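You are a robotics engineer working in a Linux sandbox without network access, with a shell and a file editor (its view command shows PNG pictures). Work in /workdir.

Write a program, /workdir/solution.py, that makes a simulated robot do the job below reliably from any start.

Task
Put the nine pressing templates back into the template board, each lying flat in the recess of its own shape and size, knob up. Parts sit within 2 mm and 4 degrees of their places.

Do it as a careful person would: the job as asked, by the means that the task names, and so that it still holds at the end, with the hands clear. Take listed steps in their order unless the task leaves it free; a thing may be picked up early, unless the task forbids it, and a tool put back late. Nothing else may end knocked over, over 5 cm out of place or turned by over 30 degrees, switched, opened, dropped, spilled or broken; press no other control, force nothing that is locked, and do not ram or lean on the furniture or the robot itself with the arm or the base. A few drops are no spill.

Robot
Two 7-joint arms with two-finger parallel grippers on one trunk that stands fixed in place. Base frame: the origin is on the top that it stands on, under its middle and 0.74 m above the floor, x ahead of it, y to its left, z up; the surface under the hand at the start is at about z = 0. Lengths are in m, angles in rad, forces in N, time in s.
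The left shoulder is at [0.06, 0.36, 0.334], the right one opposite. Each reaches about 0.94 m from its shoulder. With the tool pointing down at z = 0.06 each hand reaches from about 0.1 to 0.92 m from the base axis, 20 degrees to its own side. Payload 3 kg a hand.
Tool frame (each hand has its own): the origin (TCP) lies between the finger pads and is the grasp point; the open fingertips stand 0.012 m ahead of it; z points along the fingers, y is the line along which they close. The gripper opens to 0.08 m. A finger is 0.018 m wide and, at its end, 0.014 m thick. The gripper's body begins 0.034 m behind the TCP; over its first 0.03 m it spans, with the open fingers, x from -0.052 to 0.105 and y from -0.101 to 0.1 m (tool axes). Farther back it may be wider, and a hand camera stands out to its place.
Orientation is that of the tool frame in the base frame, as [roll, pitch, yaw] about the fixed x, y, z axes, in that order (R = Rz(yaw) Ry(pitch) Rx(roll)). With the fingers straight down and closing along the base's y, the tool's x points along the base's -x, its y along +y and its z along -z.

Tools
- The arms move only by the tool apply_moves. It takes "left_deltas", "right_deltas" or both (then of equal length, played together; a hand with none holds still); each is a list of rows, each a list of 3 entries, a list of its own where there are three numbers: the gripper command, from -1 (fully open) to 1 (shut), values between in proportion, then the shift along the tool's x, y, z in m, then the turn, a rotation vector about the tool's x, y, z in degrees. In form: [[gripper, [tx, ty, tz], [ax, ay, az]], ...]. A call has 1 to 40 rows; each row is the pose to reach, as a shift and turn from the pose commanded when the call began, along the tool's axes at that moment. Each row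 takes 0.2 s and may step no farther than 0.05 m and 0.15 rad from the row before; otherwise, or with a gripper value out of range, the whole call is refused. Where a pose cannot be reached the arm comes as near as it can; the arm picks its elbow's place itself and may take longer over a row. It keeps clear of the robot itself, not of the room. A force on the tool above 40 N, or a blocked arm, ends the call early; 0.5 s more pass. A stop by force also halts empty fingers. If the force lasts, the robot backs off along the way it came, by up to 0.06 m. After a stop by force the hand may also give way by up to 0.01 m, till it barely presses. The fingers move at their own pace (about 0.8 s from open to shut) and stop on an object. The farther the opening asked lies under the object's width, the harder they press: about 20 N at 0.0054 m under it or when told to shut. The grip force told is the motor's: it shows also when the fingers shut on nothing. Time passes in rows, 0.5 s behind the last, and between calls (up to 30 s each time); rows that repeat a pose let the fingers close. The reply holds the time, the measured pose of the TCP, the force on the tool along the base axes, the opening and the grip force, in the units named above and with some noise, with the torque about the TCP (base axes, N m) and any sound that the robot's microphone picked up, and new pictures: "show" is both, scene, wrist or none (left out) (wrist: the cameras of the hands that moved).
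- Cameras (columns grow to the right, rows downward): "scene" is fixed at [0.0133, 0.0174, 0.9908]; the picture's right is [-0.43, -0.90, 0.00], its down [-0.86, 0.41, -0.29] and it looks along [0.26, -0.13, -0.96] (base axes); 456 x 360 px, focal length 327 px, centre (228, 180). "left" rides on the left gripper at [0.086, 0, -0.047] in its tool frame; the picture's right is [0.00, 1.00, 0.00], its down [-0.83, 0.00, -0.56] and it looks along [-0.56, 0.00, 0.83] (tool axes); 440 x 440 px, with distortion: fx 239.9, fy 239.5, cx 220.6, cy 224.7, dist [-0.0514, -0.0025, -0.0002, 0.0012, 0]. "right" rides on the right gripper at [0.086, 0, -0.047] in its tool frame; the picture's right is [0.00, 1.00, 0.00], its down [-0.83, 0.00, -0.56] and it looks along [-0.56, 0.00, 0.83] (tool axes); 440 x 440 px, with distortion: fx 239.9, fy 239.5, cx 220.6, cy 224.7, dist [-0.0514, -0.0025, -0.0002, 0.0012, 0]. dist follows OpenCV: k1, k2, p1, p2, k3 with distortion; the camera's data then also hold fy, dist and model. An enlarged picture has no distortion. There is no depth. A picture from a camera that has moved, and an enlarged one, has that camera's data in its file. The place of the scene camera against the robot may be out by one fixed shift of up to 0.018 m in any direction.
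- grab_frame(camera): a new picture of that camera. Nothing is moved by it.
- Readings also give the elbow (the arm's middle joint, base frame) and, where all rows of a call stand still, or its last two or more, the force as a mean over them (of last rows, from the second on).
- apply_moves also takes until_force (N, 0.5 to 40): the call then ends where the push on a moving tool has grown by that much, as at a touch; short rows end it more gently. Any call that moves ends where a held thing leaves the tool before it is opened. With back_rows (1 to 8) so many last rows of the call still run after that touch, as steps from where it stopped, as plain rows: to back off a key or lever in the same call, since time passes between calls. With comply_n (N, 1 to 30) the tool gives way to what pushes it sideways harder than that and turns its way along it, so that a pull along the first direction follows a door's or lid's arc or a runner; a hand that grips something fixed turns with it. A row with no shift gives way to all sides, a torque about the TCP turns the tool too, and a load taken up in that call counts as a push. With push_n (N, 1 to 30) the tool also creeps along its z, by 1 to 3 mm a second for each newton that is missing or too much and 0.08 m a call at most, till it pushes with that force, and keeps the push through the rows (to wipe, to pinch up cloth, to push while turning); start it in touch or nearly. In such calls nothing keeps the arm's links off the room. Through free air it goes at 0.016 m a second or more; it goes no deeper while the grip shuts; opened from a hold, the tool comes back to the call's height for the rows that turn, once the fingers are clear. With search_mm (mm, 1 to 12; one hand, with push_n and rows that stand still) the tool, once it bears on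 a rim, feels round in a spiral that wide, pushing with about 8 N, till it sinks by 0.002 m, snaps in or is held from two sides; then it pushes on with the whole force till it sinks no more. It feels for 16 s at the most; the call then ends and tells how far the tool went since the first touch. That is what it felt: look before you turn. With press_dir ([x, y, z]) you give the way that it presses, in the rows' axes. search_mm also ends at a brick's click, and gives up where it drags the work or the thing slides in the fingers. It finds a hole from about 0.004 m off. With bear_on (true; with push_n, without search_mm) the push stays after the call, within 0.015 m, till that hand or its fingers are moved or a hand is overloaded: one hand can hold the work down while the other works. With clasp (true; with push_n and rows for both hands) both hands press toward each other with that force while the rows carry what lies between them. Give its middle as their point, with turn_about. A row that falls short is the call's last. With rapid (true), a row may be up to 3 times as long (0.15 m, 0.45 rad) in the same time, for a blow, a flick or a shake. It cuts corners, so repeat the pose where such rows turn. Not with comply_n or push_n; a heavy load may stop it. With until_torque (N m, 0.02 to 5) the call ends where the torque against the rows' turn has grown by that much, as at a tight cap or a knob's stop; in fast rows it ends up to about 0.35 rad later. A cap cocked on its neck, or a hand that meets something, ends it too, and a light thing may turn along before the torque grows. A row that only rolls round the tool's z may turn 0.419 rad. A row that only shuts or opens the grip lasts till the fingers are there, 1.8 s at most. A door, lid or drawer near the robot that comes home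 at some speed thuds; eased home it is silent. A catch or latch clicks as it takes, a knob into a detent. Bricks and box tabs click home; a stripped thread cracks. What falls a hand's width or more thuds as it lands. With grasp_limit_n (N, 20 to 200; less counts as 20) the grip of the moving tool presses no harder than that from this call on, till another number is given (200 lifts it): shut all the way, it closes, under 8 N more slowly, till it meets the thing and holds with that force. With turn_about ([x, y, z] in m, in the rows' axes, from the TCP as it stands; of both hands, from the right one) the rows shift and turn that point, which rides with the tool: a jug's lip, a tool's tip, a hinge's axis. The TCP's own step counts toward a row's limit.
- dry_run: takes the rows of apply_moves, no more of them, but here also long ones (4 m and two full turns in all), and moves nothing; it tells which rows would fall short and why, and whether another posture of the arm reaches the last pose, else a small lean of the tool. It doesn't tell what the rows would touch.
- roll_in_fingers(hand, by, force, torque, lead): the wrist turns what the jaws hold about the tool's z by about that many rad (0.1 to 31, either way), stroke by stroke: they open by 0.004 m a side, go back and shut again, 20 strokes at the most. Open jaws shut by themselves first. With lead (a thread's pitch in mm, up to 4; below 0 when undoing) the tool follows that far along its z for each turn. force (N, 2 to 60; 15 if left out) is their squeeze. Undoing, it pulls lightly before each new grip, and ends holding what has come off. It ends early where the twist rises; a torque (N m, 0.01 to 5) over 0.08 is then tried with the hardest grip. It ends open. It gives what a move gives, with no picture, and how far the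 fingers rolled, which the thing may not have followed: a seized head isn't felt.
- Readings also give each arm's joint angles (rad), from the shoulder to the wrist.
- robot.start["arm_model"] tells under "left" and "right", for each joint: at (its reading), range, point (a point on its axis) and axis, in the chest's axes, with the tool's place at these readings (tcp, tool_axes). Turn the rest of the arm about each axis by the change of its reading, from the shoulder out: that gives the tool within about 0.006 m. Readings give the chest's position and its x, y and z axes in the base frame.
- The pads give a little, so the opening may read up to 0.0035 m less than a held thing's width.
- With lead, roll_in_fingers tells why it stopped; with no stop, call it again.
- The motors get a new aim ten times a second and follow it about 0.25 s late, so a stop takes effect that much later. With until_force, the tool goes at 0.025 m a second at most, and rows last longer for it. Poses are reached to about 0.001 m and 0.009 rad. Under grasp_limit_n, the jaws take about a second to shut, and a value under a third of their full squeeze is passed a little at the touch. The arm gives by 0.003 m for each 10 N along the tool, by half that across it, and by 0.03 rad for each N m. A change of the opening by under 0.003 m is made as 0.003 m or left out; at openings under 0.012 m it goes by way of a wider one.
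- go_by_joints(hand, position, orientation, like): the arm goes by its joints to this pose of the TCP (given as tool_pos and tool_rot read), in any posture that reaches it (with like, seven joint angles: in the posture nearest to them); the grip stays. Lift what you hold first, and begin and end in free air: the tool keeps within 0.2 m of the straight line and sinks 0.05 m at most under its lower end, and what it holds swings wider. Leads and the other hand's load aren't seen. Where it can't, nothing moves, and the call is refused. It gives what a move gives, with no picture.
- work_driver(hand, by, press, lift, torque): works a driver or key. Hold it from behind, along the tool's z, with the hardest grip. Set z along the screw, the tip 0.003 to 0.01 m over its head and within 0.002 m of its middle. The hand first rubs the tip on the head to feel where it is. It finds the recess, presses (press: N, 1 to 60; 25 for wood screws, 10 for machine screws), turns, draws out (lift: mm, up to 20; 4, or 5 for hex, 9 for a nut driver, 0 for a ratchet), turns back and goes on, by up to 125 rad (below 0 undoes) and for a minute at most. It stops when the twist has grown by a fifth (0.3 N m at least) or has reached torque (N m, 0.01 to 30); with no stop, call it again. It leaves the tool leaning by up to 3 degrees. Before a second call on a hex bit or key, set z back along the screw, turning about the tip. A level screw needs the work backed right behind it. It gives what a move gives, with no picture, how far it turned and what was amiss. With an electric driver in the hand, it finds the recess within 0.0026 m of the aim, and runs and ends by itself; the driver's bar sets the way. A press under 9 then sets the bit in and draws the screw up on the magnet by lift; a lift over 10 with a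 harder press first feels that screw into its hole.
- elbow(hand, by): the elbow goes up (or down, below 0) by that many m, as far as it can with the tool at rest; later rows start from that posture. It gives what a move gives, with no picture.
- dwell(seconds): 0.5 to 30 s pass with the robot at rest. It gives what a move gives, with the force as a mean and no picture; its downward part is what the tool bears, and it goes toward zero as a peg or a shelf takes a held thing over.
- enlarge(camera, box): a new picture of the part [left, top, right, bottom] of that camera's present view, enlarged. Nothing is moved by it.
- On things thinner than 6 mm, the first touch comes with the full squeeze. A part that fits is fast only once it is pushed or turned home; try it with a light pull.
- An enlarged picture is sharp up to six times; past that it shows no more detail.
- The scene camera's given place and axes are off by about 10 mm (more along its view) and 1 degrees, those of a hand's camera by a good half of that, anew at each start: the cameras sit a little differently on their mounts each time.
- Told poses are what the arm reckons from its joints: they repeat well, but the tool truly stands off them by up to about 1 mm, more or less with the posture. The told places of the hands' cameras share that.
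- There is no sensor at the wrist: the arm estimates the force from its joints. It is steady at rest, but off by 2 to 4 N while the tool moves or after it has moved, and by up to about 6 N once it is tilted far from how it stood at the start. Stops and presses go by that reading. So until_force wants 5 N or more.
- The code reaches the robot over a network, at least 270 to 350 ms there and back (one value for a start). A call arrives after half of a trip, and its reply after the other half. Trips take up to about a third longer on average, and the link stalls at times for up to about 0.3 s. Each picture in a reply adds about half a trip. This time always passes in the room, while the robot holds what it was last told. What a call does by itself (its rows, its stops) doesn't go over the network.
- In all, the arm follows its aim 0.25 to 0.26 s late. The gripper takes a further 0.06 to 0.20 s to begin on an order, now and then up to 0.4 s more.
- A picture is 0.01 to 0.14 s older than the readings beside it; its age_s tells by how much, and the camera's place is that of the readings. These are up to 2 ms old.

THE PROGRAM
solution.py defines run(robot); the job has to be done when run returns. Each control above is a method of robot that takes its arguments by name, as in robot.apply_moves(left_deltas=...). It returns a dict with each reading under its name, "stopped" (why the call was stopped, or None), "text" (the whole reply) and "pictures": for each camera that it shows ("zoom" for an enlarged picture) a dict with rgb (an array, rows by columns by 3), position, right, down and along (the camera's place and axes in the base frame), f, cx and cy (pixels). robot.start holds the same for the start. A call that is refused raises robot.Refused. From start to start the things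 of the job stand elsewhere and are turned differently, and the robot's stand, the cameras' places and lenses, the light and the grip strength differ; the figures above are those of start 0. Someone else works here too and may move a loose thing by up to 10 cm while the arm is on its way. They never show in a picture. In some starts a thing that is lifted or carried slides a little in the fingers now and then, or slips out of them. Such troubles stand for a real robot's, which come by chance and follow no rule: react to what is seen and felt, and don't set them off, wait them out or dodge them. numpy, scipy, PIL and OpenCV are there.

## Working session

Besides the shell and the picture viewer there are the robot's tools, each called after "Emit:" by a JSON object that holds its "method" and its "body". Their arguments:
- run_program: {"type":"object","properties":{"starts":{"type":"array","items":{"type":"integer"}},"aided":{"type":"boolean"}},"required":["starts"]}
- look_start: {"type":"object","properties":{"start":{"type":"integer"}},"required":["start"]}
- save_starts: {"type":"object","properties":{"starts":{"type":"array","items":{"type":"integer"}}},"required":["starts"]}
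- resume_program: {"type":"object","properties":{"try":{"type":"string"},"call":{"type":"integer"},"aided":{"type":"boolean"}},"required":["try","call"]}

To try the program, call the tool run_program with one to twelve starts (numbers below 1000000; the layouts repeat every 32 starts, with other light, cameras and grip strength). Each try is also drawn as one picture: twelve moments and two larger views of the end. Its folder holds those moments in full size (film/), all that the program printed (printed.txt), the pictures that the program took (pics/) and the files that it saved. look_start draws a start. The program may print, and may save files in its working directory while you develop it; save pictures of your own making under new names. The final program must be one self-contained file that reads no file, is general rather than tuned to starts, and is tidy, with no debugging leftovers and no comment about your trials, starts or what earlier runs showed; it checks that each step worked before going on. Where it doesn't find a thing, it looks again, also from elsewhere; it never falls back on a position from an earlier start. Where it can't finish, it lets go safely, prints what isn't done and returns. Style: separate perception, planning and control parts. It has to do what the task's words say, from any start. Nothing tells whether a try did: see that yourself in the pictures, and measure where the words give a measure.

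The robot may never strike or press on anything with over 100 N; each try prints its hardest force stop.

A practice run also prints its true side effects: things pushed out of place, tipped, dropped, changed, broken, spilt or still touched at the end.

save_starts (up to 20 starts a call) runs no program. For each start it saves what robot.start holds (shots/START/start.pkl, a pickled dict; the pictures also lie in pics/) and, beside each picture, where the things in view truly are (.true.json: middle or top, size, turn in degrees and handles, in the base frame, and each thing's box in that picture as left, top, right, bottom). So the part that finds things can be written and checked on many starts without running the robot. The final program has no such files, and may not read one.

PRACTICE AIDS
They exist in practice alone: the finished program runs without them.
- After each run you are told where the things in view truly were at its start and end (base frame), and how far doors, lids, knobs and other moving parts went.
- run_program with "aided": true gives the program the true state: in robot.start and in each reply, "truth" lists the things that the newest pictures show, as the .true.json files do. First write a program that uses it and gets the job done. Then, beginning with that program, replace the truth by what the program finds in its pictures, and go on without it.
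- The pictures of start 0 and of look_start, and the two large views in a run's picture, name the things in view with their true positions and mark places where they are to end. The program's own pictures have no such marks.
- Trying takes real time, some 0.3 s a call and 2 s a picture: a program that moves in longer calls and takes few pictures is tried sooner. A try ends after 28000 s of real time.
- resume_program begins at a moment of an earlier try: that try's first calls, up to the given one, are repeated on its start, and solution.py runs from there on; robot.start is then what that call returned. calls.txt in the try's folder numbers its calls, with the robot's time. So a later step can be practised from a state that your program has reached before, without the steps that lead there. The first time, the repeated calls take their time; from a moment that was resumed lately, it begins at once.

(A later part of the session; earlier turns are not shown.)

```bash
cd /workdir && cat parts/60_job.py dev/harness.py dev/build.sh
```

```text
# ---------------------------------------------------------------------------
# The job
# ---------------------------------------------------------------------------

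SURVEY_HEIGHT = 0.44
STEREO_BASE = 0.05
SPOT_RADIUS = 0.05
ATTEMPTS = 7
ROUNDS = 3


@dataclass
class Load:
    """A template in a hand."""
    hand: str
    template: Template
    grip: np.ndarray          # its pose in the tool frame
    origin: np.ndarray        # where it was taken from
    spot: np.ndarray = None   # where on the table it is to go, if not into its recess
    misses: int = 0


class Job:
    def __init__(self, robot):
        self.arms = Arms(robot)
        self.cameras = Cameras(self.arms)
        self.room = Room()
        self.loose = {}           # template -> its pose, for those that lie about and are found
        self.seated = set()
        self.load = None
        self.parked = set()
        self.stations = []        # points of the table that the survey looks down on
        self.table_grid, self.bare = None, None

    # -- the whole --

    def run(self):
        self.clear_view()
        self.survey()
        for _ in range(ROUNDS):
            for template in self.order():
                self.put_back(template)
            self.check_board()
            if len(self.seated) == len(TEMPLATES):
                break

    def order(self):
        """Those lying on the board first, then each hand's share, the easy ones first."""
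        def rank(template):
            if template not in self.loose:
                return 4, 0.0
            transfer = self.plan(template, [])
            if self.loose[template][2, 3] > PLATE_THICKNESS:
                return 0, transfer.cost
            return (3 if transfer.hand is None else 1 + HANDS.index(transfer.hand)), transfer.cost

        return sorted((template for template in TEMPLATES if template not in self.seated), key=rank)

    def put_back(self, template):
        for _ in range(ATTEMPTS):
            try:
                if self.load is None:
                    if template not in self.loose and not self.find(template):
                        return
                    if template not in self.seated:
                        self.fetch(template)
                if self.load is not None:
                    self.insert() if self.load.spot is None else self.set_down()
                if template in self.seated:
                    print(f"{template.name}: in its recess")
                    return
            except Setback as setback:
                print(f"{template.name}: {setback}")
                self.recover()
        self.free_hand()

    def recover(self):
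        """Notice a lost load, and get the hands off the table."""
        if self.load is not None and not self.arms.holds_knob(self.load.hand):
            print(f"{self.load.template.name}: it has left the fingers")
            self.load = None
        for hand in set(HANDS) - self.parked:
            if self.load is None:
                self.arms.set_opening(hand, KNOB_OPENING)
            tool = self.arms.tool(hand)
            if tool[2, 3] < GRASP_HEIGHT + HOVER - 0.01:
                self.arms.move(hand, raised(tool, GRASP_HEIGHT + HOVER + 0.01 - tool[2, 3]))

    def free_hand(self):
        """Lay down what is held: where it came from, else on any free spot."""
        if self.load is not None:
            for spot in [self.load.origin] + self.free_spots(self.load.hand):
                try:
                    self.load.spot = spot
                    self.set_down()
                except Setback:
                    self.recover()
                if self.load is None:
                    return

    def finish(self):
        """Let go, take the hands away and tell what is left."""
        for step in (self.recover, self.free_hand, *(lambda h=hand: self.park(h) for hand in HANDS)):
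            try:
                step()
            except Setback as setback:
                print(f"while clearing the hands: {setback}")
        left = [template.name for template in TEMPLATES if template not in self.seated]
        print("Not done: " + ", ".join(left) if left else "All nine templates are in their recesses.")

    # -- getting about --

    def update_room(self, without=None):
        self.room.joints = {hand: self.arms.joints(hand) for hand in HANDS}
        poses = [pose for template, pose in self.loose.items() if template is not without]
        poses += [self.room.board @ template.seat for template in self.seated]
        self.room.knobs = np.reshape([moved(pose, (0, 0, KNOB_TOP - KNOB_RADIUS))
                                      for pose in poses], (-1, 3))

    def travel(self, hand, stance):
        """Bring an arm into a stance, the other one being out of the way."""
        if stance.joints is None:
            raise Setback("there is no room for the hand")
        if other_hand(hand) not in self.parked:
            self.park(other_hand(hand))
        self.parked.discard(hand)
        self.follow_route(hand, stance.joints)

    def follow_route(self, hand, goal):
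        self.update_room()
        load = NO_SPHERES if self.load is None else load_spheres(self.load.template, self.load.grip)
        try:
            route = plan_route(self.room, hand, goal, load)
            if route is None:
                raise Balk("no route was found")
            for joints in route:
                self.arms.swing(hand, joints)
        except Balk:
            self.room.balked.append((hand, goal))
            raise
        finally:
            self.update_room()

    def park(self, hand):
        for attempt in range(3):
            if hand not in self.parked:
                self.update_room()
                stance = parking_stance(self.room, hand)
                try:
                    if stance.joints is None:
                        raise Setback("there is no room to park")
                    self.follow_route(hand, stance.joints)
                    self.parked.add(hand)
                except Balk:
                    if attempt == 2:
                        raise
                finally:
                    self.room.resting[hand] = self.arms.joints(hand)

    def clear_view(self):
        """Lift both hands above whatever may stand on the table, then park them."""
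        for hand in HANDS:
            tool = self.arms.tool(hand)
            self.arms.move(hand, raised(tool, max(UNSEEN_HEIGHT + 0.1 - tool[2, 3], 0.0)), pace=0.03)
        self.room.resting = {hand: self.arms.joints(hand) for hand in HANDS}
        for hand in reversed(HANDS):
            self.park(hand)

    def go_and_look(self, target, offset, hands=HANDS, rolls=GRASP_YAWS[::2]):
        """Point one of the hands' cameras at a target; returns that hand, or None."""
        for _ in range(2):
            self.update_room()
            stances = {hand: viewing_stance(self.room, hand, target, np.array(offset), rolls)
                       for hand in hands}
            hand = min(hands, key=lambda hand: stances[hand].cost + 2.0 * (hand in self.parked))
            try:
                self.travel(hand, stances[hand])
                return hand
            except Setback as setback:
                print(f"on the way to a viewpoint: {setback}")
        return None

    # -- looking --

    def board_model(self, extra=()):
        return BoardModel(self.seated, list(self.loose.items()) + list(extra))

    def survey(self):
        """Find the board, map the things around it, and find the templates."""
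        hand = HANDS[0]
        board = self.first_sight_of_board(hand)
        self.stations = [np.r_[board[:2, 3] + (x, y), 0.0] for x, ys in
                         ((0.06, (0.28, 0.0, -0.28)), (-0.14, (-0.28, 0.0, 0.28))) for y in ys]
        groups = [self.stereo_views(hand) for station in self.stations
                  if self.go_and_look(station, (0.0, 0.0, SURVEY_HEIGHT), [hand])]
        views = [group[0] for group in groups]
        self.room.board = board
        self.calibrate(hand, [view for group in groups for view in group[::2]])
        stereo = [(group[0], stereo_heights(*(lambda g: (g[0], g[1:]))(
            [self.cameras.adjusted(hand, view) for view in group]))) for group in groups]
        self.room.set_heights(map_heights(stereo, self.is_known))
        self.calibrate(hand, views + self.views_round_board(hand))
        views = [self.cameras.adjusted(hand, view) for view in views]
        self.table_grid = Grid.around(self.room.board[:2, 3] - (0.05, 0.0), (0.4, 0.55), 0.0025)
        for template in TEMPLATES:
            self.search(template, views, self.table_grid)
        self.room.set_heights(map_heights(stereo, self.is_known))
        samples = [pose[:2, 3] + circle(0.05, 8) for pose in self.loose.values()]
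        self.bare = map_bare_table(views, self.table_grid, np.concatenate(
            samples + [moved(self.room.board, at_height(1.15 * BOARD_OUTLINE, 0.0))[:, :2]]))

    def first_sight_of_board(self, hand):
        grid = Grid.around((0.4, 0.0), (0.5, 0.9), 0.004)
        fit = search_board(BoardModel(), self.cameras.scene(), grid)
        for y in (-0.2, -0.5, 0.1, 0.4):
            if fit is None and self.go_and_look(np.array([0.38, y, 0.0]), (0, 0, 0.5), [hand]):
                fit = search_board(BoardModel(), self.cameras.shoot(hand), grid)
        if fit is None:
            raise Setback("the board wasn't found")
        return flat_pose(*fit.pose[:2, 3], BOARD_HEIGHT, yaw_of(fit.pose))

    def stereo_views(self, hand):
        """Three pictures, from here and from two places close by."""
        start, views = self.arms.tool(hand), [self.cameras.shoot(hand)]
        outward = np.r_[start[:2, 3] - SHOULDERS[hand][:2], 0.0]
        outward *= math.copysign(STEREO_BASE, 0.45 - np.linalg.norm(outward)) / np.linalg.norm(outward)
        for turn in (-0.7, 0.7):
            self.arms.move(hand, make_pose(None, rot_z(turn) @ outward) @ start, pace=0.03)
            views.append(self.cameras.shoot(hand))
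        return views

    def is_known(self, points):
        """Which points belong to the robot, the board or a template."""
        on_board = moved(inverse(self.room.board), points)
        known = ((np.abs(on_board[:, :2]) < BOARD_OUTLINE.max(0) + 0.012).all(1)
                 & (on_board[:, 2] < 0.03))
        for pose in self.loose.values():
            known |= (np.linalg.norm(points[:, :2] - pose[:2, 3], axis=1) < 0.025) & (points[:, 2] < 0.05)
        for shoulder in SHOULDERS.values():
            known |= (np.linalg.norm(points[:, :2] - shoulder[:2], axis=1) < 0.16) & (points[:, 2] > 0.12)
        return known | (stand_gaps(points) < 0.03)

    def views_round_board(self, hand):
        """Close pictures of the board, with the camera placed and rolled in different ways."""
        views, middle = [], self.room.board[:3, 3]
        facing = math.atan2(*(middle - SHOULDERS[hand])[1::-1])
        for offset, roll in (((-0.03, 0.1, 0.23), -1.0), ((-0.14, 0.0, 0.2), 0.0),
                             ((-0.03, -0.1, 0.23), 1.0)):
            if self.go_and_look(middle, offset, [hand], facing + roll + np.array([0.0, -0.3, 0.3])):
                views.append(self.cameras.shoot(hand))
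        return views

    def calibrate(self, hand, views):
        """Work out from pictures of the board how a hand's camera sits, and where the board is."""
        model, sightings = self.board_model(), []
        grid = Grid.around(self.room.board[:2, 3], 0.33, 0.004)
        for view in nearest_views(views, self.room.board[:3, 3], 6):
            fit = search_board(model, self.cameras.adjusted(hand, view), grid)
            if fit is not None:
                sightings.append((view, fit_pose(model, [view], fit.pose, FREE, CLOSE_SEARCH)))
        if len(sightings) < 2:
            raise Setback(f"the {hand} hand's camera doesn't see enough of the board")
        self.cameras.mounts[hand], self.room.board = calibrate_mount(sightings)

    def search(self, template, views, grid):
        """Look for a template on the table and on the board, and note where it is."""
        on_board = Grid.around(self.room.board[:2, 3], 0.2, grid.cell)
        fits = (search_template(template, views, grid, 0.0)
                + search_template(template, views, on_board, BOARD_HEIGHT - 0.002))
        fits = [fit for fit in fits
                if self.room.distance_to_things(moved(fit.pose, [(0.0, 0.0, 0.07)]))[0] > 0.005]
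        if fits:
            self.loose[template] = max(fits, key=lambda fit: fit.support).pose
        return bool(fits)

    def find(self, template):
        """Look for a template below the hand that was used last, then all over the table."""
        hands = [hand for hand in HANDS if hand in self.cameras.mounts]
        here = self.arms.tool(min(hands, key=lambda hand: hand in self.parked))[:3, 3] * (1, 1, 0)
        stations = sorted(self.stations, key=lambda station: np.linalg.norm(station - here))
        sights = [(here, (0.0, 0.0, 0.3))] + [(station, offset) for offset in
                                              ((0.0, 0.0, 0.36), (-0.1, 0.1, 0.3)) for station in stations]
        for target, offset in sights:
            hand = self.go_and_look(target, offset, hands)
            if hand and self.search(template, [self.cameras.shoot(hand)],
                                    Grid.around(target, 0.32, 0.002)):
                return True
        print(f"{template.name}: not found")
        return False

    def sight_board(self, hand, view, extra=()):
        """The board's pose as a close picture shows it."""
        model = self.board_model(extra)
        fit = fit_pose(model, [view], self.room.board, (0.01, 0.01, 0.002, 0.004, 0.004, 0.05),
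                       WIDE_SEARCH[1:])
        if fit.support < 0.5 or fit.count < 30:
            fit = search_board(model, self.cameras.shoot(hand),
                               Grid.around(self.room.board[:2, 3], 0.33, 0.003))
            if fit is not None:
                self.room.board = flat_pose(*fit.pose[:2, 3], self.room.board[2, 3], yaw_of(fit.pose))
            raise Setback("the board isn't seen where it was")
        self.room.board = flat_pose(*fit.pose[:2, 3], self.room.board[2, 3], yaw_of(fit.pose))
        return fit.pose

    def check_board(self):
        """Look at the whole board from two sides, and strike off what isn't seen in its recess."""
        hands, views = [hand for hand in HANDS if hand in self.cameras.mounts], []
        for side in (-1, 1):
            hand = self.go_and_look(self.room.board[:3, 3], (-0.05, 0.09 * side, 0.24), hands)
            if hand:
                views.append(self.cameras.shoot(hand, self.room.board[:3, 3], 0.17))
        for view in views:
            fit = fit_pose(self.board_model(), [view], self.room.board, FREE, WIDE_SEARCH)
            if fit.support > 0.5:
                view.pose = self.room.board @ inverse(fit.pose) @ view.pose
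        if views:
            for template in TEMPLATES:
                if is_seated(template, views, self.room.board):
                    self.seated.add(template)
                    self.loose.pop(template, None)
                elif template in self.seated:
                    print(f"{template.name}: not seen flat in its recess")
                    self.seated.discard(template)
                    self.loose[template] = self.room.board @ template.seat

    # -- handling --

    def free_spots(self, hand, count=6):
        """Bare places on the table, well apart, where a template can be laid and taken again."""
        space = ndimage.distance_transform_edt(self.bare) * self.table_grid.cell
        points = at_height(self.table_grid.points()[::4, ::4][space[::4, ::4] > SPOT_RADIUS], 0.0)
        for pose in self.loose.values():
            points = points[np.linalg.norm(points - pose[:3, 3], axis=1) > 0.1]
        points = points[self.room.distance_to_work(points + (0, 0, 0.06)) > 0.059]
        reach = np.linalg.norm(points[:, :2] - SHOULDERS[hand][:2], axis=1)
        costs = (np.abs(reach - 0.42) + 0.3 * np.linalg.norm(points - self.room.board[:3, 3], axis=1)
                 - 2 * np.minimum(self.room.distance_to_things(points + (0, 0, 0.07)), 0.13))
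        spots = []
        for point in points[np.argsort(costs)]:
            if len(spots) < count and all(np.linalg.norm(point - spot[:3, 3]) > 0.08 for spot in spots):
                spots.append(make_pose(None, point))
        return spots

    def plan(self, template, spots):
        self.update_room(without=template)
        return plan_transfer(self.room, self.loose[template], self.room.board @ template.seat, spots)

    def fetch(self, template):
        """Go to a template, look at it closely, take it by its knob and lift it."""
        transfer = self.plan(template, self.free_spots(HANDS[0]))
        hand = transfer.hand
        if hand is None:
            raise Setback("no way to take it was found")
        if hand not in self.cameras.mounts:
            self.calibrate(hand, self.views_round_board(hand))
            self.update_room(without=template)
        expected = self.loose[template]
        stance = stance_above(self.room, hand, expected @ transfer.grasp)
        self.arms.set_opening(hand, KNOB_OPENING)
        self.travel(hand, stance)

        pose = self.sight_template(hand, template)
        if template in self.seated:
            return
        if not is_near(pose, expected, 0.012, 0.15):
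            raise Setback("it doesn't lie where it was seen before")
        target = pose @ transfer.grasp
        if not self.arms.can_reach(hand, [raised(target, 0.02), target]):
            self.room.balked.append((hand, stance.joints))
            raise Balk("the hand can't go down to it from here")
        self.arms.move_exactly(hand, raised(target, 0.02))
        stopped = self.arms.move(hand, target, pace=0.004, until_force=TOUCH_FORCE)
        if not is_near(self.arms.tool(hand), target, 0.003, 0.03):
            raise Setback(f"the hand didn't get down to the knob ({stopped})")
        self.arms.set_opening(hand, 0.0)
        if not self.arms.holds_knob(hand):
            raise Setback("the fingers didn't close on the knob")

        tool = self.arms.tool(hand)
        grip = inverse(tool) @ pose
        grip[1, 3] -= moved(grip, (0.0, 0.0, KNOB_TOP - 0.005))[1]   # the fingers centre the knob
        self.load = Load(hand, template, grip, self.loose.pop(template), transfer.spot)
        self.mark_bare(template, pose)
        self.arms.move(hand, raised(tool, HOVER), pace=0.012)
        self.sight_load(self.cameras.shoot(hand, moved(self.arms.tool(hand), grip[:3, 3]), 0.06))

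    def sight_template(self, hand, template):
        """A template's pose from a close look; the notes on it are brought up to date."""
        expected = self.loose.pop(template)
        view = self.cameras.shoot(hand, expected[:3, 3], 0.065)
        if is_near(expected, self.room.board @ template.seat, 0.008, 0.15):
            if is_seated(template, [view], self.sight_board(hand, view, [(template, expected)])):
                self.seated.add(template)
                return self.room.board @ template.seat
        fit = refit_template(template, [view], expected)
        if fit is None or fit.support < 0.75:
            view = self.cameras.shoot(hand)
            if self.search(template, [view], Grid.around(expected[:2, 3], 0.18, 0.0015)):
                found = refit_template(template, [view], self.loose.pop(template))
                fit = max(filter(None, (fit, found)), key=lambda fit: fit.support, default=None)
        if fit is None:
            raise Setback("it isn't seen where it was")
        self.loose[template] = fit.pose
        return fit.pose

    def mark_bare(self, template, pose):
        if pose[2, 3] < PLATE_THICKNESS:
            outline = moved(pose, at_height(template.outline, 0.0))
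            corners = np.round(self.table_grid.index(outline)[:, ::-1]).astype(np.int32)
            footprint = cv2.fillConvexPoly(np.zeros(self.bare.shape, np.uint8), corners, 1)
            self.bare |= cv2.dilate(footprint, disc(5)) > 0

    def sight_load(self, view):
        """Measure how the held template sits in the fingers."""
        load = self.load
        if not self.arms.holds_knob(load.hand):
            raise Setback("the fingers are empty")
        fit = fit_grip(load.template, view, load.grip)
        if fit.support > 0.5:
            load.grip = inverse(view.tool) @ fit.pose
        return fit

    def carry_above(self, pose):
        """Bring the load to HOVER above a pose; returns the stance taken."""
        load = self.load
        self.update_room()
        stance = stance_above(self.room, load.hand, pose @ inverse(load.grip))
        if stance.joints is None:
            load.spot = load.origin
        self.travel(load.hand, stance)
        return stance

    def lower(self, stance, pose, above):
        """Lower the load from a little above a pose until it touches; returns how high it stays."""
        hand, target = self.load.hand, pose @ inverse(self.load.grip)
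        if not self.arms.can_reach(hand, [raised(target, above), target]):
            self.room.balked.append((hand, stance.joints))
            raise Balk("the hand can't go down from here")
        self.arms.move_exactly(hand, raised(target, above))
        self.arms.move(hand, raised(target, -0.0015), pace=0.0015, until_force=TOUCH_FORCE)
        if not self.arms.holds_knob(hand):
            raise Setback("the fingers are empty")
        return self.arms.tool(hand)[2, 3] - target[2, 3]

    def release(self):
        """Open the fingers, note where the load lies, and draw the hand up."""
        load, tool = self.load, self.arms.tool(self.load.hand)
        self.arms.set_opening(load.hand, KNOB_OPENING)
        self.loose[load.template], self.load = tool @ load.grip, None
        self.arms.move(load.hand, raised(tool, HOVER))

    def set_down(self):
        load = self.load
        stance = self.carry_above(load.spot)
        self.sight_load(self.cameras.shoot(load.hand, moved(self.arms.tool(load.hand), load.grip[:3, 3]), 0.06))
        self.lower(stance, load.spot, 0.012)
        self.release()

    def insert(self):
        """Carry the load to its recess, line both up in one picture, lower it and look again."""
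        load, hand, template = self.load, self.load.hand, self.load.template
        stance = self.carry_above(self.room.board @ template.seat)
        held = moved(self.arms.tool(hand), load.grip[:3, 3])
        view = self.cameras.shoot(hand, held - (0.0, 0.0, HOVER / 2), 0.085)
        fit = self.sight_load(view)
        seat = self.sight_board(hand, view, [(template, fit.pose)]) @ template.seat
        height = self.lower(stance, seat, RECESS_DEPTH + 0.004)
        if height > 0.0015 and load.misses:
            self.arms.feel_in(hand)
            height = (self.arms.tool(hand) @ load.grip)[2, 3] - seat[2, 3]
        if height > 0.0015:
            load.misses += 1
            if load.misses > 2:
                load.spot = load.origin
            raise Setback(f"it stayed {1000 * height:.1f} mm above its seat")
        self.release()
        self.sight_template(hand, template)


def run(robot):
    job = Job(robot)
    try:
        job.run()
    except Setback as setback:
        print(f"Stopped early: {setback}")
    finally:
        job.finish()


# ===== development harness (not part of the final program) =====
import pickle, time, traceback
np.set_printoptions(precision=2, suppress=True, linewidth=200)
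LOG, EVENTS, STATE = [], [], {'truth': {}, 'pic': -1}
def desc(T): return f'{(T[:3,3]*1000).round(1)} y{np.degrees(yaw_of(T)):.1f} t{np.degrees(tilt_of(T)):.1f}'
def sdesc(T):
    s = to_step(T); return f'{(s[:3]*1000).round(1)} {np.degrees(s[3:]).round(1)}'
_notes = open('notes.txt', 'w')
def note(*a): print(f"[{STATE.get('t',0):.0f}s c{len(LOG)} p{STATE['pic']}]", *a, file=_notes, flush=True)
_print = print
def print(*a, **k):
    _print(*a, **k)
    if 'file' not in k: note('##', *a)
class Logged:
    def __init__(s, robot):
        s._r, s.start, s.Refused = robot, robot.start, robot.Refused
    def __getattr__(s, name):
        def f(**k):
            try: r = getattr(s._r, name)(**k)
            except s._r.Refused as e:
                LOG.append((name, k, str(e))); note('REFUSED', name, e); raise
            LOG.append((name, k, {a: b for a, b in r.items() if a != 'pictures'}))
            STATE['t'] = r.get('time_s', STATE.get('t', 0))
            if r.get('pictures'): STATE['pic'] += 1
            for t in r.get('truth') or []: STATE['truth'][t['name']] = t
            if name == 'dry_run' and 'every row is in' not in r['text']: note('DRY', r['text'][:300])
            if r.get('stopped'): note('stopped', name, r['stopped'])
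            if name == 'go_by_joints':
                d = np.array(r[k['hand'] + '_joint angles']) - k['like']
                if abs(d).max() > 0.2: note('posture off', np.array(k['like']), d)
            return r
        return f
PICS = []
_vinit = View.__init__
def _view_init(s, picture, *a):
    _vinit(s, picture, *a); s.id = len(PICS); PICS.append(({k: v for k, v in picture.items() if k != 'rgb'}, cv2.imencode('.png', np.asarray(picture['rgb']))[1], a))
View.__init__ = _view_init
def freeze(x):
    if isinstance(x, View): return ('view', x.id, x.pose.copy(), x.grey.copy(), np.packbits(x.hidden))
    if isinstance(x, Template): return ('template', x.name)
    if isinstance(x, Fit): return ('fit', x.pose, x.support, x.count, x.information)
    if isinstance(x, Grid): return ('grid', x.corner, x.cell, x.shape)
    if isinstance(x, (list, tuple, set)): return [freeze(v) for v in x]
    if isinstance(x, dict): return [(freeze(k), freeze(v)) for k, v in x.items()]
    return x.copy() if isinstance(x, np.ndarray) else x
def truth_of(name):
    t = STATE['truth'].get(name + ' template')
    return '' if t is None else f"TRUE {np.array(t['centre'])*1000} y{t['yaw']} t{t.get('tilt')}"
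def spy(name, tell, owner=None):
    f = getattr(owner, name) if owner else globals()[name]
    def g(*a, **k):
        t0 = time.time(); before = freeze(a[1:] if owner else a)
        r = f(*a, **k)
        if not owner and name in ('fit_grip', 'is_seated', 'refit_template', 'calibrate_mount'): EVENTS.append((name, before, freeze(r), dict(STATE['truth'])))
        text = tell(r, *a)
        if text: note(name, text, f'({time.time()-t0:.1f}s)')
        return r
    setattr(owner, name, g) if owner else globals().__setitem__(name, g)
def _seated(r, t, views, board):
    seat = board @ t.seat; f = fit_pose(TemplateModel(t, sunk=True), views, seat, SEAT_LEEWAY, CLOSE_SEARCH)
    return f'{t.name} {r} sup {f.support:.2f} n{f.count} {sdesc(inverse(seat) @ f.pose)} {truth_of(t.name)}'
def _board(r, job, hand, view, extra=()):
    EVENTS.append(('sight_board', freeze([view, job.seated, list(job.loose.items()) + list(extra)]), r, dict(STATE['truth'])))
    f = fit_pose(job.board_model(extra), [view], r, FLAT, CLOSE_SEARCH[-1:])
    return f'{desc(r)} sup {f.support:.2f} n{f.count}'
spy('fit_grip', lambda r, t, v, g: f'{t.name} sup {r.support:.2f} n{r.count} change {sdesc(inverse(g) @ inverse(v.tool) @ r.pose)} w{v.opening}')
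spy('is_seated', _seated)
spy('refit_template', lambda r, t, v, g: f'{t.name} ' + ('None' if r is None else f'sup {r.support:.2f} n{r.count} {desc(r.pose)} {truth_of(t.name)}'))
spy('calibrate_mount', lambda r, s: f'{sdesc(r[0])} board {desc(r[1])} {[(round(f.support, 2), f.count) for _, f in s]}')
spy('search', lambda r, job, t, *a: f'{t.name} {desc(job.loose[t]) if r else None}', Job)
spy('plan', lambda r, job, t, spots: (spots or r.hand is None) and f'{t.name} {r.cost:.1f} {r.hand} lean {0 if r.hand is None else np.pi - tilt_of(r.grasp):.2f} spot {None if r.spot is None else desc(r.spot)}', Job)
spy('sight_board', _board, Job)
spy('lower', lambda r, job, st, pose, ab: f'height {r*1000:.1f} off {sdesc(inverse(pose) @ job.arms.tool(job.load.hand) @ job.load.grip)} F{job.arms.readings[job.load.hand + "_force"]} q{job.arms.joints(job.load.hand)}', Job)
def _heights(r, job):
    EVENTS.append(('survey', freeze([job.loose, job.room.board, job.bare, job.table_grid, job.cameras.mounts, job.cameras.greys]), None, dict(STATE['truth'])))
spy('survey', _heights, Job)
spy('map_heights', lambda r, *a: EVENTS.append(('heights', None, r, None)))
_run = run
def run(robot):
    try:
        _run(Logged(robot))
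    except Exception:
        traceback.print_exc(); note(traceback.format_exc()); raise
    finally:
        pickle.dump(dict(log=LOG, events=EVENTS, pics=PICS, start={k: v for k, v in robot.start.items() if k != 'pictures'}), open('log.pkl', 'wb'))
#!/bin/sh
cd /workdir; cat parts/*.py > solution.py
[ "$1" = final ] || cat dev/harness.py >> solution.py
python3 -c "import ast;ast.parse(open('solution.py').read())" && wc -l solution.py
```

```bash
cd /workdir && sed -n 196,222p parts/20_perception.py; cat parts/30_survey.py parts/50_control.py
```

```text
class BoardModel:
    """The board's outline and its empty recesses, as the border of the wood."""
    darkening = False

    def __init__(self, filled=(), loose=()):
        """`loose` holds (template, pose) of those that may hide a part of the board."""
        self.loose = [moved(pose, points) for template, pose in loose
                      for points in (template.plate_corners(), KNOB_POINTS)]
        self.rim, self.rim_normals = border_samples(BOARD_OUTLINE, 0.005)
        self.filled = list(filled)
        self.walls, self.wall_normals = np.zeros((0, 2)), np.zeros((0, 2))
        for template in TEMPLATES:
            if template not in self.filled:
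                points, normals = border_samples(template.outline + template.seat[:2, 3], 0.0025)
                self.walls = np.r_[self.walls, points]
                self.wall_normals = np.r_[self.wall_normals, normals]

    def outline(self, view, pose):
        eye = moved(inverse(pose), view.position)
        side_seen = ((eye[:2] - self.rim) * self.rim_normals).sum(1) > 0
        slope = ((eye[:2] - self.walls) * self.wall_normals).sum(1) / eye[2]
        level = RECESS_WALL[np.argmin(RECESS_WALL[:, 0] + slope[:, None] * RECESS_WALL[:, 1], 1)]
        walls = at_height(self.walls + level[:, :1] * self.wall_normals, -level[:, 1])
        points = np.r_[at_height(self.rim, side_seen * -BOARD_HEIGHT), walls]
        return points, np.r_[self.rim_normals, -self.wall_normals], points



# ---------------------------------------------------------------------------
# Perception: a hand camera's mount
# ---------------------------------------------------------------------------

MOUNT_LEEWAY = np.array([0.006, 0.006, 0.006, 0.012, 0.012, 0.012])
ARM_NOISE = np.array([0.0004, 0.0004, 0.0004, 0.0012, 0.0012, 0.0012])


def calibrate_mount(sightings):
    """A camera's true pose in the frame that it is told to have, and the board's pose.
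    `sightings` holds (view, free fit of the board in that view)."""
    seen = [(view.told_pose, inverse(fit.pose) @ view.pose, np.linalg.cholesky(fit.information).T)
            for view, fit in sightings]
    first = sightings[0][1].pose

    def unpack(values):
        mount = from_step(values[:6] * MOUNT_LEEWAY)
        board = flat_pose(*(first[:2, 3] + 0.1 * values[6:8]), BOARD_HEIGHT + 0.001 * values[8],
                          yaw_of(first) + values[9])
        return mount, board, values[10:].reshape(-1, 6) * ARM_NOISE

    def errors(values):
        mount, board, slips = unpack(values)
        misfits = [weights @ to_step(camera @ inverse(told @ mount @ from_step(slip)) @ board)
                   for (told, camera, weights), slip in zip(seen, slips)]
        return np.concatenate(misfits + [values])

    solution = least_squares(errors, np.zeros(10 + 6 * len(seen)), loss="soft_l1", f_scale=2.0)
    return unpack(solution.x)[:2]


# ---------------------------------------------------------------------------
# Perception: the heights of the things around
# ---------------------------------------------------------------------------

ROOM_GRID = Grid.around((0.35, -0.1), (0.65, 1.0), 0.01)
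UNSEEN_HEIGHT = 0.28


def near_shoulders(grid):
    return np.hypot(grid.points()[..., 0] - 0.06, np.abs(grid.points()[..., 1]) - 0.36) < 0.22


def plane_warp(view, partner, z):
    """The homography from one view's pixels to another's by way of a level plane."""
    pixels = np.array([(0, 0), (1, 0), (1, 1), (0, 1)]) * 100.0 + view.centre - 50
    rays = view.rays(pixels)
    points = view.position + rays * (z - view.position[2]) / rays[:, 2:]
    return cv2.getPerspectiveTransform(pixels.astype(np.float32),
                                       partner.project(points).astype(np.float32))


def stereo_heights(view, partners):
    """For each pixel the height at which it best matches nearby views; nan where that is unsure."""
    def window(values):
        return cv2.blur(values, (7, 7))

    def shades(source):
        return np.log(source.rgb.mean(2) + 20.0) - 4.5

    def blocked(source):
        return cv2.dilate(np.pad(source.hidden[1:-1, 1:-1], 1, constant_values=1), np.ones((9, 9)))

    def warped(image, warp, outside):
        return cv2.warpPerspective(image, warp, tuple(view.size), borderValue=outside,
                                   flags=cv2.INTER_LINEAR | cv2.WARP_INVERSE_MAP)

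    own = shades(view)
    mean = window(own)
    contrast = np.sqrt(np.maximum(window(own * own) - mean * mean, 1e-5))
    others = [(partner, shades(partner), blocked(partner)) for partner in partners]
    nearness = np.linspace(1 / 1.5, 1 / 0.13, 120)
    scores = np.empty((len(nearness),) + own.shape, np.float32)
    for score, z in zip(scores, view.position[2] - 1 / nearness):
        score[:] = 1.0
        for partner, image, unusable in others:
            warp = plane_warp(view, partner, z)
            other = warped(image, warp, 0.0)
            other_mean = window(other)
            other_contrast = np.sqrt(np.maximum(window(other * other) - other_mean ** 2, 1e-5))
            match = ((window(own * other) - mean * other_mean)
                     / (0.5 * (contrast ** 2 + other_contrast ** 2)))
            np.minimum(score, np.where(warped(unusable, warp, 1), -1.0, match), out=score)

    best = scores.argmax(0).clip(1, len(nearness) - 2)[None]
    before, top, after = (np.take_along_axis(scores, best + k, 0)[0] for k in (-1, 0, 1))
    steps = best[0] + np.clip(0.5 * (after - before) / np.maximum(2 * top - before - after, 1e-6),
                              -1, 1)
    for k in range(-4, 5):
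        np.put_along_axis(scores, (best + k).clip(0, len(nearness) - 1), -1.0, 0)
    sure = ((top > 0.7) & (1 - scores.max(0) > 2.0 * (1 - top) + 0.03) & (contrast > 0.025)
            & (np.minimum(before, after) > 0) & (blocked(view) == 0))
    steps = np.where(sure, 8 * steps, -1).astype(np.int16)
    steps = cv2.filterSpeckles(steps, -1, 40, 8)[0]
    heights = view.position[2] - 1 / np.interp(steps / 8, np.arange(len(nearness)), nearness)
    return np.where(steps >= 0, heights, np.nan)


def disc(radius):
    return cv2.getStructuringElement(cv2.MORPH_ELLIPSE, (2 * radius + 1,) * 2)


def map_heights(stereo_views, is_known):
    """Heights on ROOM_GRID from (view, its stereo heights). `is_known` tells the points that
    belong to things modelled otherwise. What no view shows counts as high."""
    measured = np.zeros(ROOM_GRID.shape, np.float32)
    seen = near_shoulders(ROOM_GRID)
    ground = np.dstack([ROOM_GRID.points(), np.zeros(ROOM_GRID.shape)])
    for view, heights in stereo_views:
        pixels = np.argwhere(np.nan_to_num(heights) > 0.02)
        rays = view.rays(pixels[:, ::-1].astype(float))
        depths = (heights[tuple(pixels.T)] - view.position[2]) / rays[:, 2]
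        points = view.position + rays * depths[:, None]
        index = np.round(ROOM_GRID.index(points)).astype(int)
        keep = ((index >= 0) & (index < ROOM_GRID.shape)).all(1) & ~is_known(points)
        counts, tops = np.zeros(ROOM_GRID.shape), np.zeros_like(measured)
        np.add.at(counts, tuple(index[keep].T), 1)
        np.maximum.at(tops, tuple(index[keep].T), points[keep, 2])
        measured = np.maximum(measured, tops * (counts >= 4))
        tall = np.zeros_like(view.hidden)
        tall[tuple(pixels[keep & (points[:, 2] > 0.04)].T)] = 1
        seen |= view.shows(view.project(ground), cv2.morphologyEx(tall, cv2.MORPH_CLOSE, disc(20)))

    patches, _ = ndimage.label(measured > 0, np.ones((3, 3)))
    measured[np.bincount(patches.ravel())[patches] < 4] = 0.0
    measured = cv2.morphologyEx(measured, cv2.MORPH_CLOSE, disc(2))
    unseen = cv2.morphologyEx((~seen & (measured == 0)).astype(np.uint8), cv2.MORPH_OPEN, disc(4))
    return np.maximum(unseen * UNSEEN_HEIGHT, extend_slopes(measured))


def steep_plane(places, tops):
    """The steep plane z = (x, y, 1) . plane that most cells lie on, and which of them do."""
    picks = np.random.default_rng(0).integers(len(tops), size=(400, 3))
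    planes = (np.linalg.pinv(places[picks]) @ tops[picks, None])[..., 0]
    steepness = np.hypot(planes[:, 0], planes[:, 1])
    on = (np.abs(planes @ places.T - tops) < 0.014) & ((steepness > 0.9) & (steepness < 3))[:, None]
    on = on[on.sum(1).argmax()]
    return np.linalg.lstsq(places[on], tops[on], rcond=None)[0], on


def extend_slopes(heights):
    """Continue large slanted faces, whose upper parts stereo tends to miss, up and to the back."""
    cells = np.dstack([ROOM_GRID.points(), np.ones(ROOM_GRID.shape)])
    patches, count = ndimage.label(heights > 0.03)
    extended = heights
    for patch in (patches == label for label in range(1, count + 1)):
        if patch.sum() < 25 or heights[patch].max() < 0.09:
            continue
        plane, on = steep_plane(cells[patch], heights[patch])
        face = cells[patch][on]
        if on.sum() >= 20 and np.ptp(face @ plane) > 0.05 and face.mean(0)[:2] @ plane[:2] > 0:
            sideways = np.array([-plane[1], plane[0], 0.0])
            low, high = np.percentile(face @ sideways, (1, 99))
            within = (cells @ sideways >= low) & (cells @ sideways <= high)
            extended = np.maximum(extended, within * np.clip(cells @ plane, 0.0, UNSEEN_HEIGHT))
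    return extended


def map_bare_table(views, grid, samples):
    """Which cells of a grid look like the table does at some sample points."""
    colours, shown = zip(*(view.from_above(grid, 0.0) for view in views))
    masked = np.ma.masked_array(colours, ~np.array(shown)[..., None].repeat(3, -1))
    colours = np.ma.median(masked, 0).filled(0.0)
    index = np.round(grid.index(samples)).astype(int).clip(0, np.array(grid.shape) - 1)
    table = np.median(colours[tuple(index.T)], 0)
    lightness = colours[..., 2].astype(np.float32)
    smooth = cv2.morphologyEx(lightness, cv2.MORPH_GRADIENT, disc(1)) < 0.15
    return (smooth & (np.linalg.norm(colours[..., :2] - table[:2], axis=-1) < 0.06)
            & (np.abs(lightness - table[2]) < 0.6))


# ---------------------------------------------------------------------------
# Control
# ---------------------------------------------------------------------------

FULL_OPENING = 0.08
KNOB_OPENING = 0.038
TOUCH_FORCE = 8.0


class Setback(Exception):
    """A step didn't work out."""


class Balk(Setback):
    """The robot can't make a move from the posture chosen."""


class Arms:
    """The robot's moves and its latest readings."""

    def __init__(self, robot):
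        self.robot, self.readings = robot, robot.start
        self.grips = dict.fromkeys(HANDS, -1.0)

    def call(self, name, **arguments):
        """Returns why the call was stopped, if it was."""
        try:
            self.readings = getattr(self.robot, name)(**arguments)
        except self.robot.Refused as refusal:
            raise Balk(f"{name} was refused: {refusal}") from None
        return self.readings["stopped"]

    def tool(self, hand):
        rotation = Rotation.from_euler("xyz", self.readings[hand + "_tool_rot"]).as_matrix()
        return make_pose(rotation, self.readings[hand + "_tool_pos"])

    def joints(self, hand):
        return np.array(self.readings[hand + "_joint angles"], float)

    def opening(self, hand):
        return float(self.readings[hand + "_gripper_width"])

    def holds_knob(self, hand):
        return KNOB_RADIUS < self.opening(hand) < 2 * KNOB_RADIUS + 0.003

    def row(self, hand, step):
        return [self.grips[hand], step[:3].tolist(), np.degrees(step[3:]).tolist()]

    def rows(self, hand, target, pace):
        step = to_step(inverse(self.tool(hand)) @ target)
        count = math.ceil(max(np.linalg.norm(step[:3]) / pace, np.linalg.norm(step[3:]) / 0.1, 1))
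        return [self.row(hand, step * share) for share in np.linspace(0, 1, min(count, 38) + 1)[1:]]

    def can_reach(self, hand, targets):
        rows = [self.row(hand, to_step(inverse(self.tool(hand)) @ target)) for target in targets]
        try:
            return "every row is in reach" in self.robot.dry_run(**{hand + "_deltas": rows})["text"]
        except self.robot.Refused:
            return False

    def move(self, hand, target, pace=0.015, **options):
        """A straight move, by `pace` metres a row. Returns why it was stopped, if it was."""
        rows = self.rows(hand, target, pace)
        return self.call("apply_moves", **{hand + "_deltas": rows + rows[-1:]}, show="none",
                         **options)

    def move_exactly(self, hand, target):
        """A straight move through free air, with corrections of what is left over."""
        for _ in range(4):
            stopped = self.move(hand, target)
            if stopped:
                raise Setback(f"the move was stopped: {stopped}")
            if is_near(self.tool(hand), target, 0.0004, 0.006):
                return
        if not is_near(self.tool(hand), target, 0.0015, 0.02):
            raise Balk("the hand didn't get to its place")

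    def swing(self, hand, joints):
        """A move in joint space."""
        pose = tool_pose(hand, joints)
        stopped = self.call("go_by_joints", hand=hand, position=pose[:3, 3].tolist(),
                            orientation=Rotation.from_matrix(pose[:3, :3]).as_euler("xyz").tolist(),
                            like=joints.tolist())
        if stopped:
            raise Setback(f"the move was stopped: {stopped}")

    def set_opening(self, hand, opening):
        grip = 1 - 2 * opening / FULL_OPENING
        if grip != self.grips[hand]:
            self.grips[hand] = grip
            self.call("apply_moves", **{hand + "_deltas": [self.row(hand, np.zeros(6))]},
                      show="none")

    def feel_in(self, hand):
        """Feel round for a recess while pressing down."""
        rows = [self.row(hand, np.zeros(6))] * 3
        down = self.tool(hand)[:3, :3].T @ (0.0, 0.0, -1.0)
        self.call("apply_moves", **{hand + "_deltas": rows}, show="none", push_n=TOUCH_FORCE,
                  search_mm=4, press_dir=down.tolist())

    def rest(self):
        self.call("dwell", seconds=0.6)


class Cameras:
    """The robot's pictures, as views with what is known of each camera applied."""

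    def __init__(self, arms):
        self.arms = arms
        self.mounts = {}
        self.whole_pictures = {camera: [] for camera in HANDS}
        self.greys = {camera: np.zeros(3) for camera in HANDS}

    def scene(self):
        view = View(self.arms.robot.grab_frame(camera="scene")["pictures"]["scene"])
        view.grey = find_grey([view.rgb])
        return view

    def shoot(self, hand, centre=None, radius=None):
        """A hand camera's whole picture, or the part that shows a ball about a point."""
        self.arms.rest()
        box = self.box(hand, centre, radius)
        picture = self.arms.robot.enlarge(camera=hand, box=box)["pictures"]["zoom"]
        view = View(picture, self.arms.tool(hand), self.arms.opening(hand))
        if centre is None and hand not in self.mounts:
            self.whole_pictures[hand].append(view.rgb)
            self.greys[hand] = find_grey(self.whole_pictures[hand])
        return self.adjusted(hand, view)

    def box(self, hand, centre, radius):
        lens = self.arms.robot.start["pictures"][hand]
        size = np.array(lens["rgb"].shape[1::-1])
        if centre is None:
            return [0, 0, *size.tolist()]
        camera = self.arms.tool(hand) @ HAND_CAMERA @ self.mounts.get(hand, np.eye(4))
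        local = moved(inverse(camera), centre)
        scale = lens["f"] / max(local[2], 0.02)
        half = int(np.clip(radius * scale, size.min() / 12 + 1, size.min() / 2))
        middle = np.clip(local[:2] * scale + (lens["cx"], lens["cy"]), half, size - half).astype(int)
        return np.r_[middle - half, middle + half].tolist()

    def adjusted(self, hand, view):
        view.pose = view.told_pose @ self.mounts.get(hand, np.eye(4))
        view.grey = self.greys[hand]
        solids = [moved(view.tool, points) for points in gripper_solids(view.opening)]
        view.hidden = view.silhouette(solids, 0.0012 if hand in self.mounts else 0.007)
        return view
```

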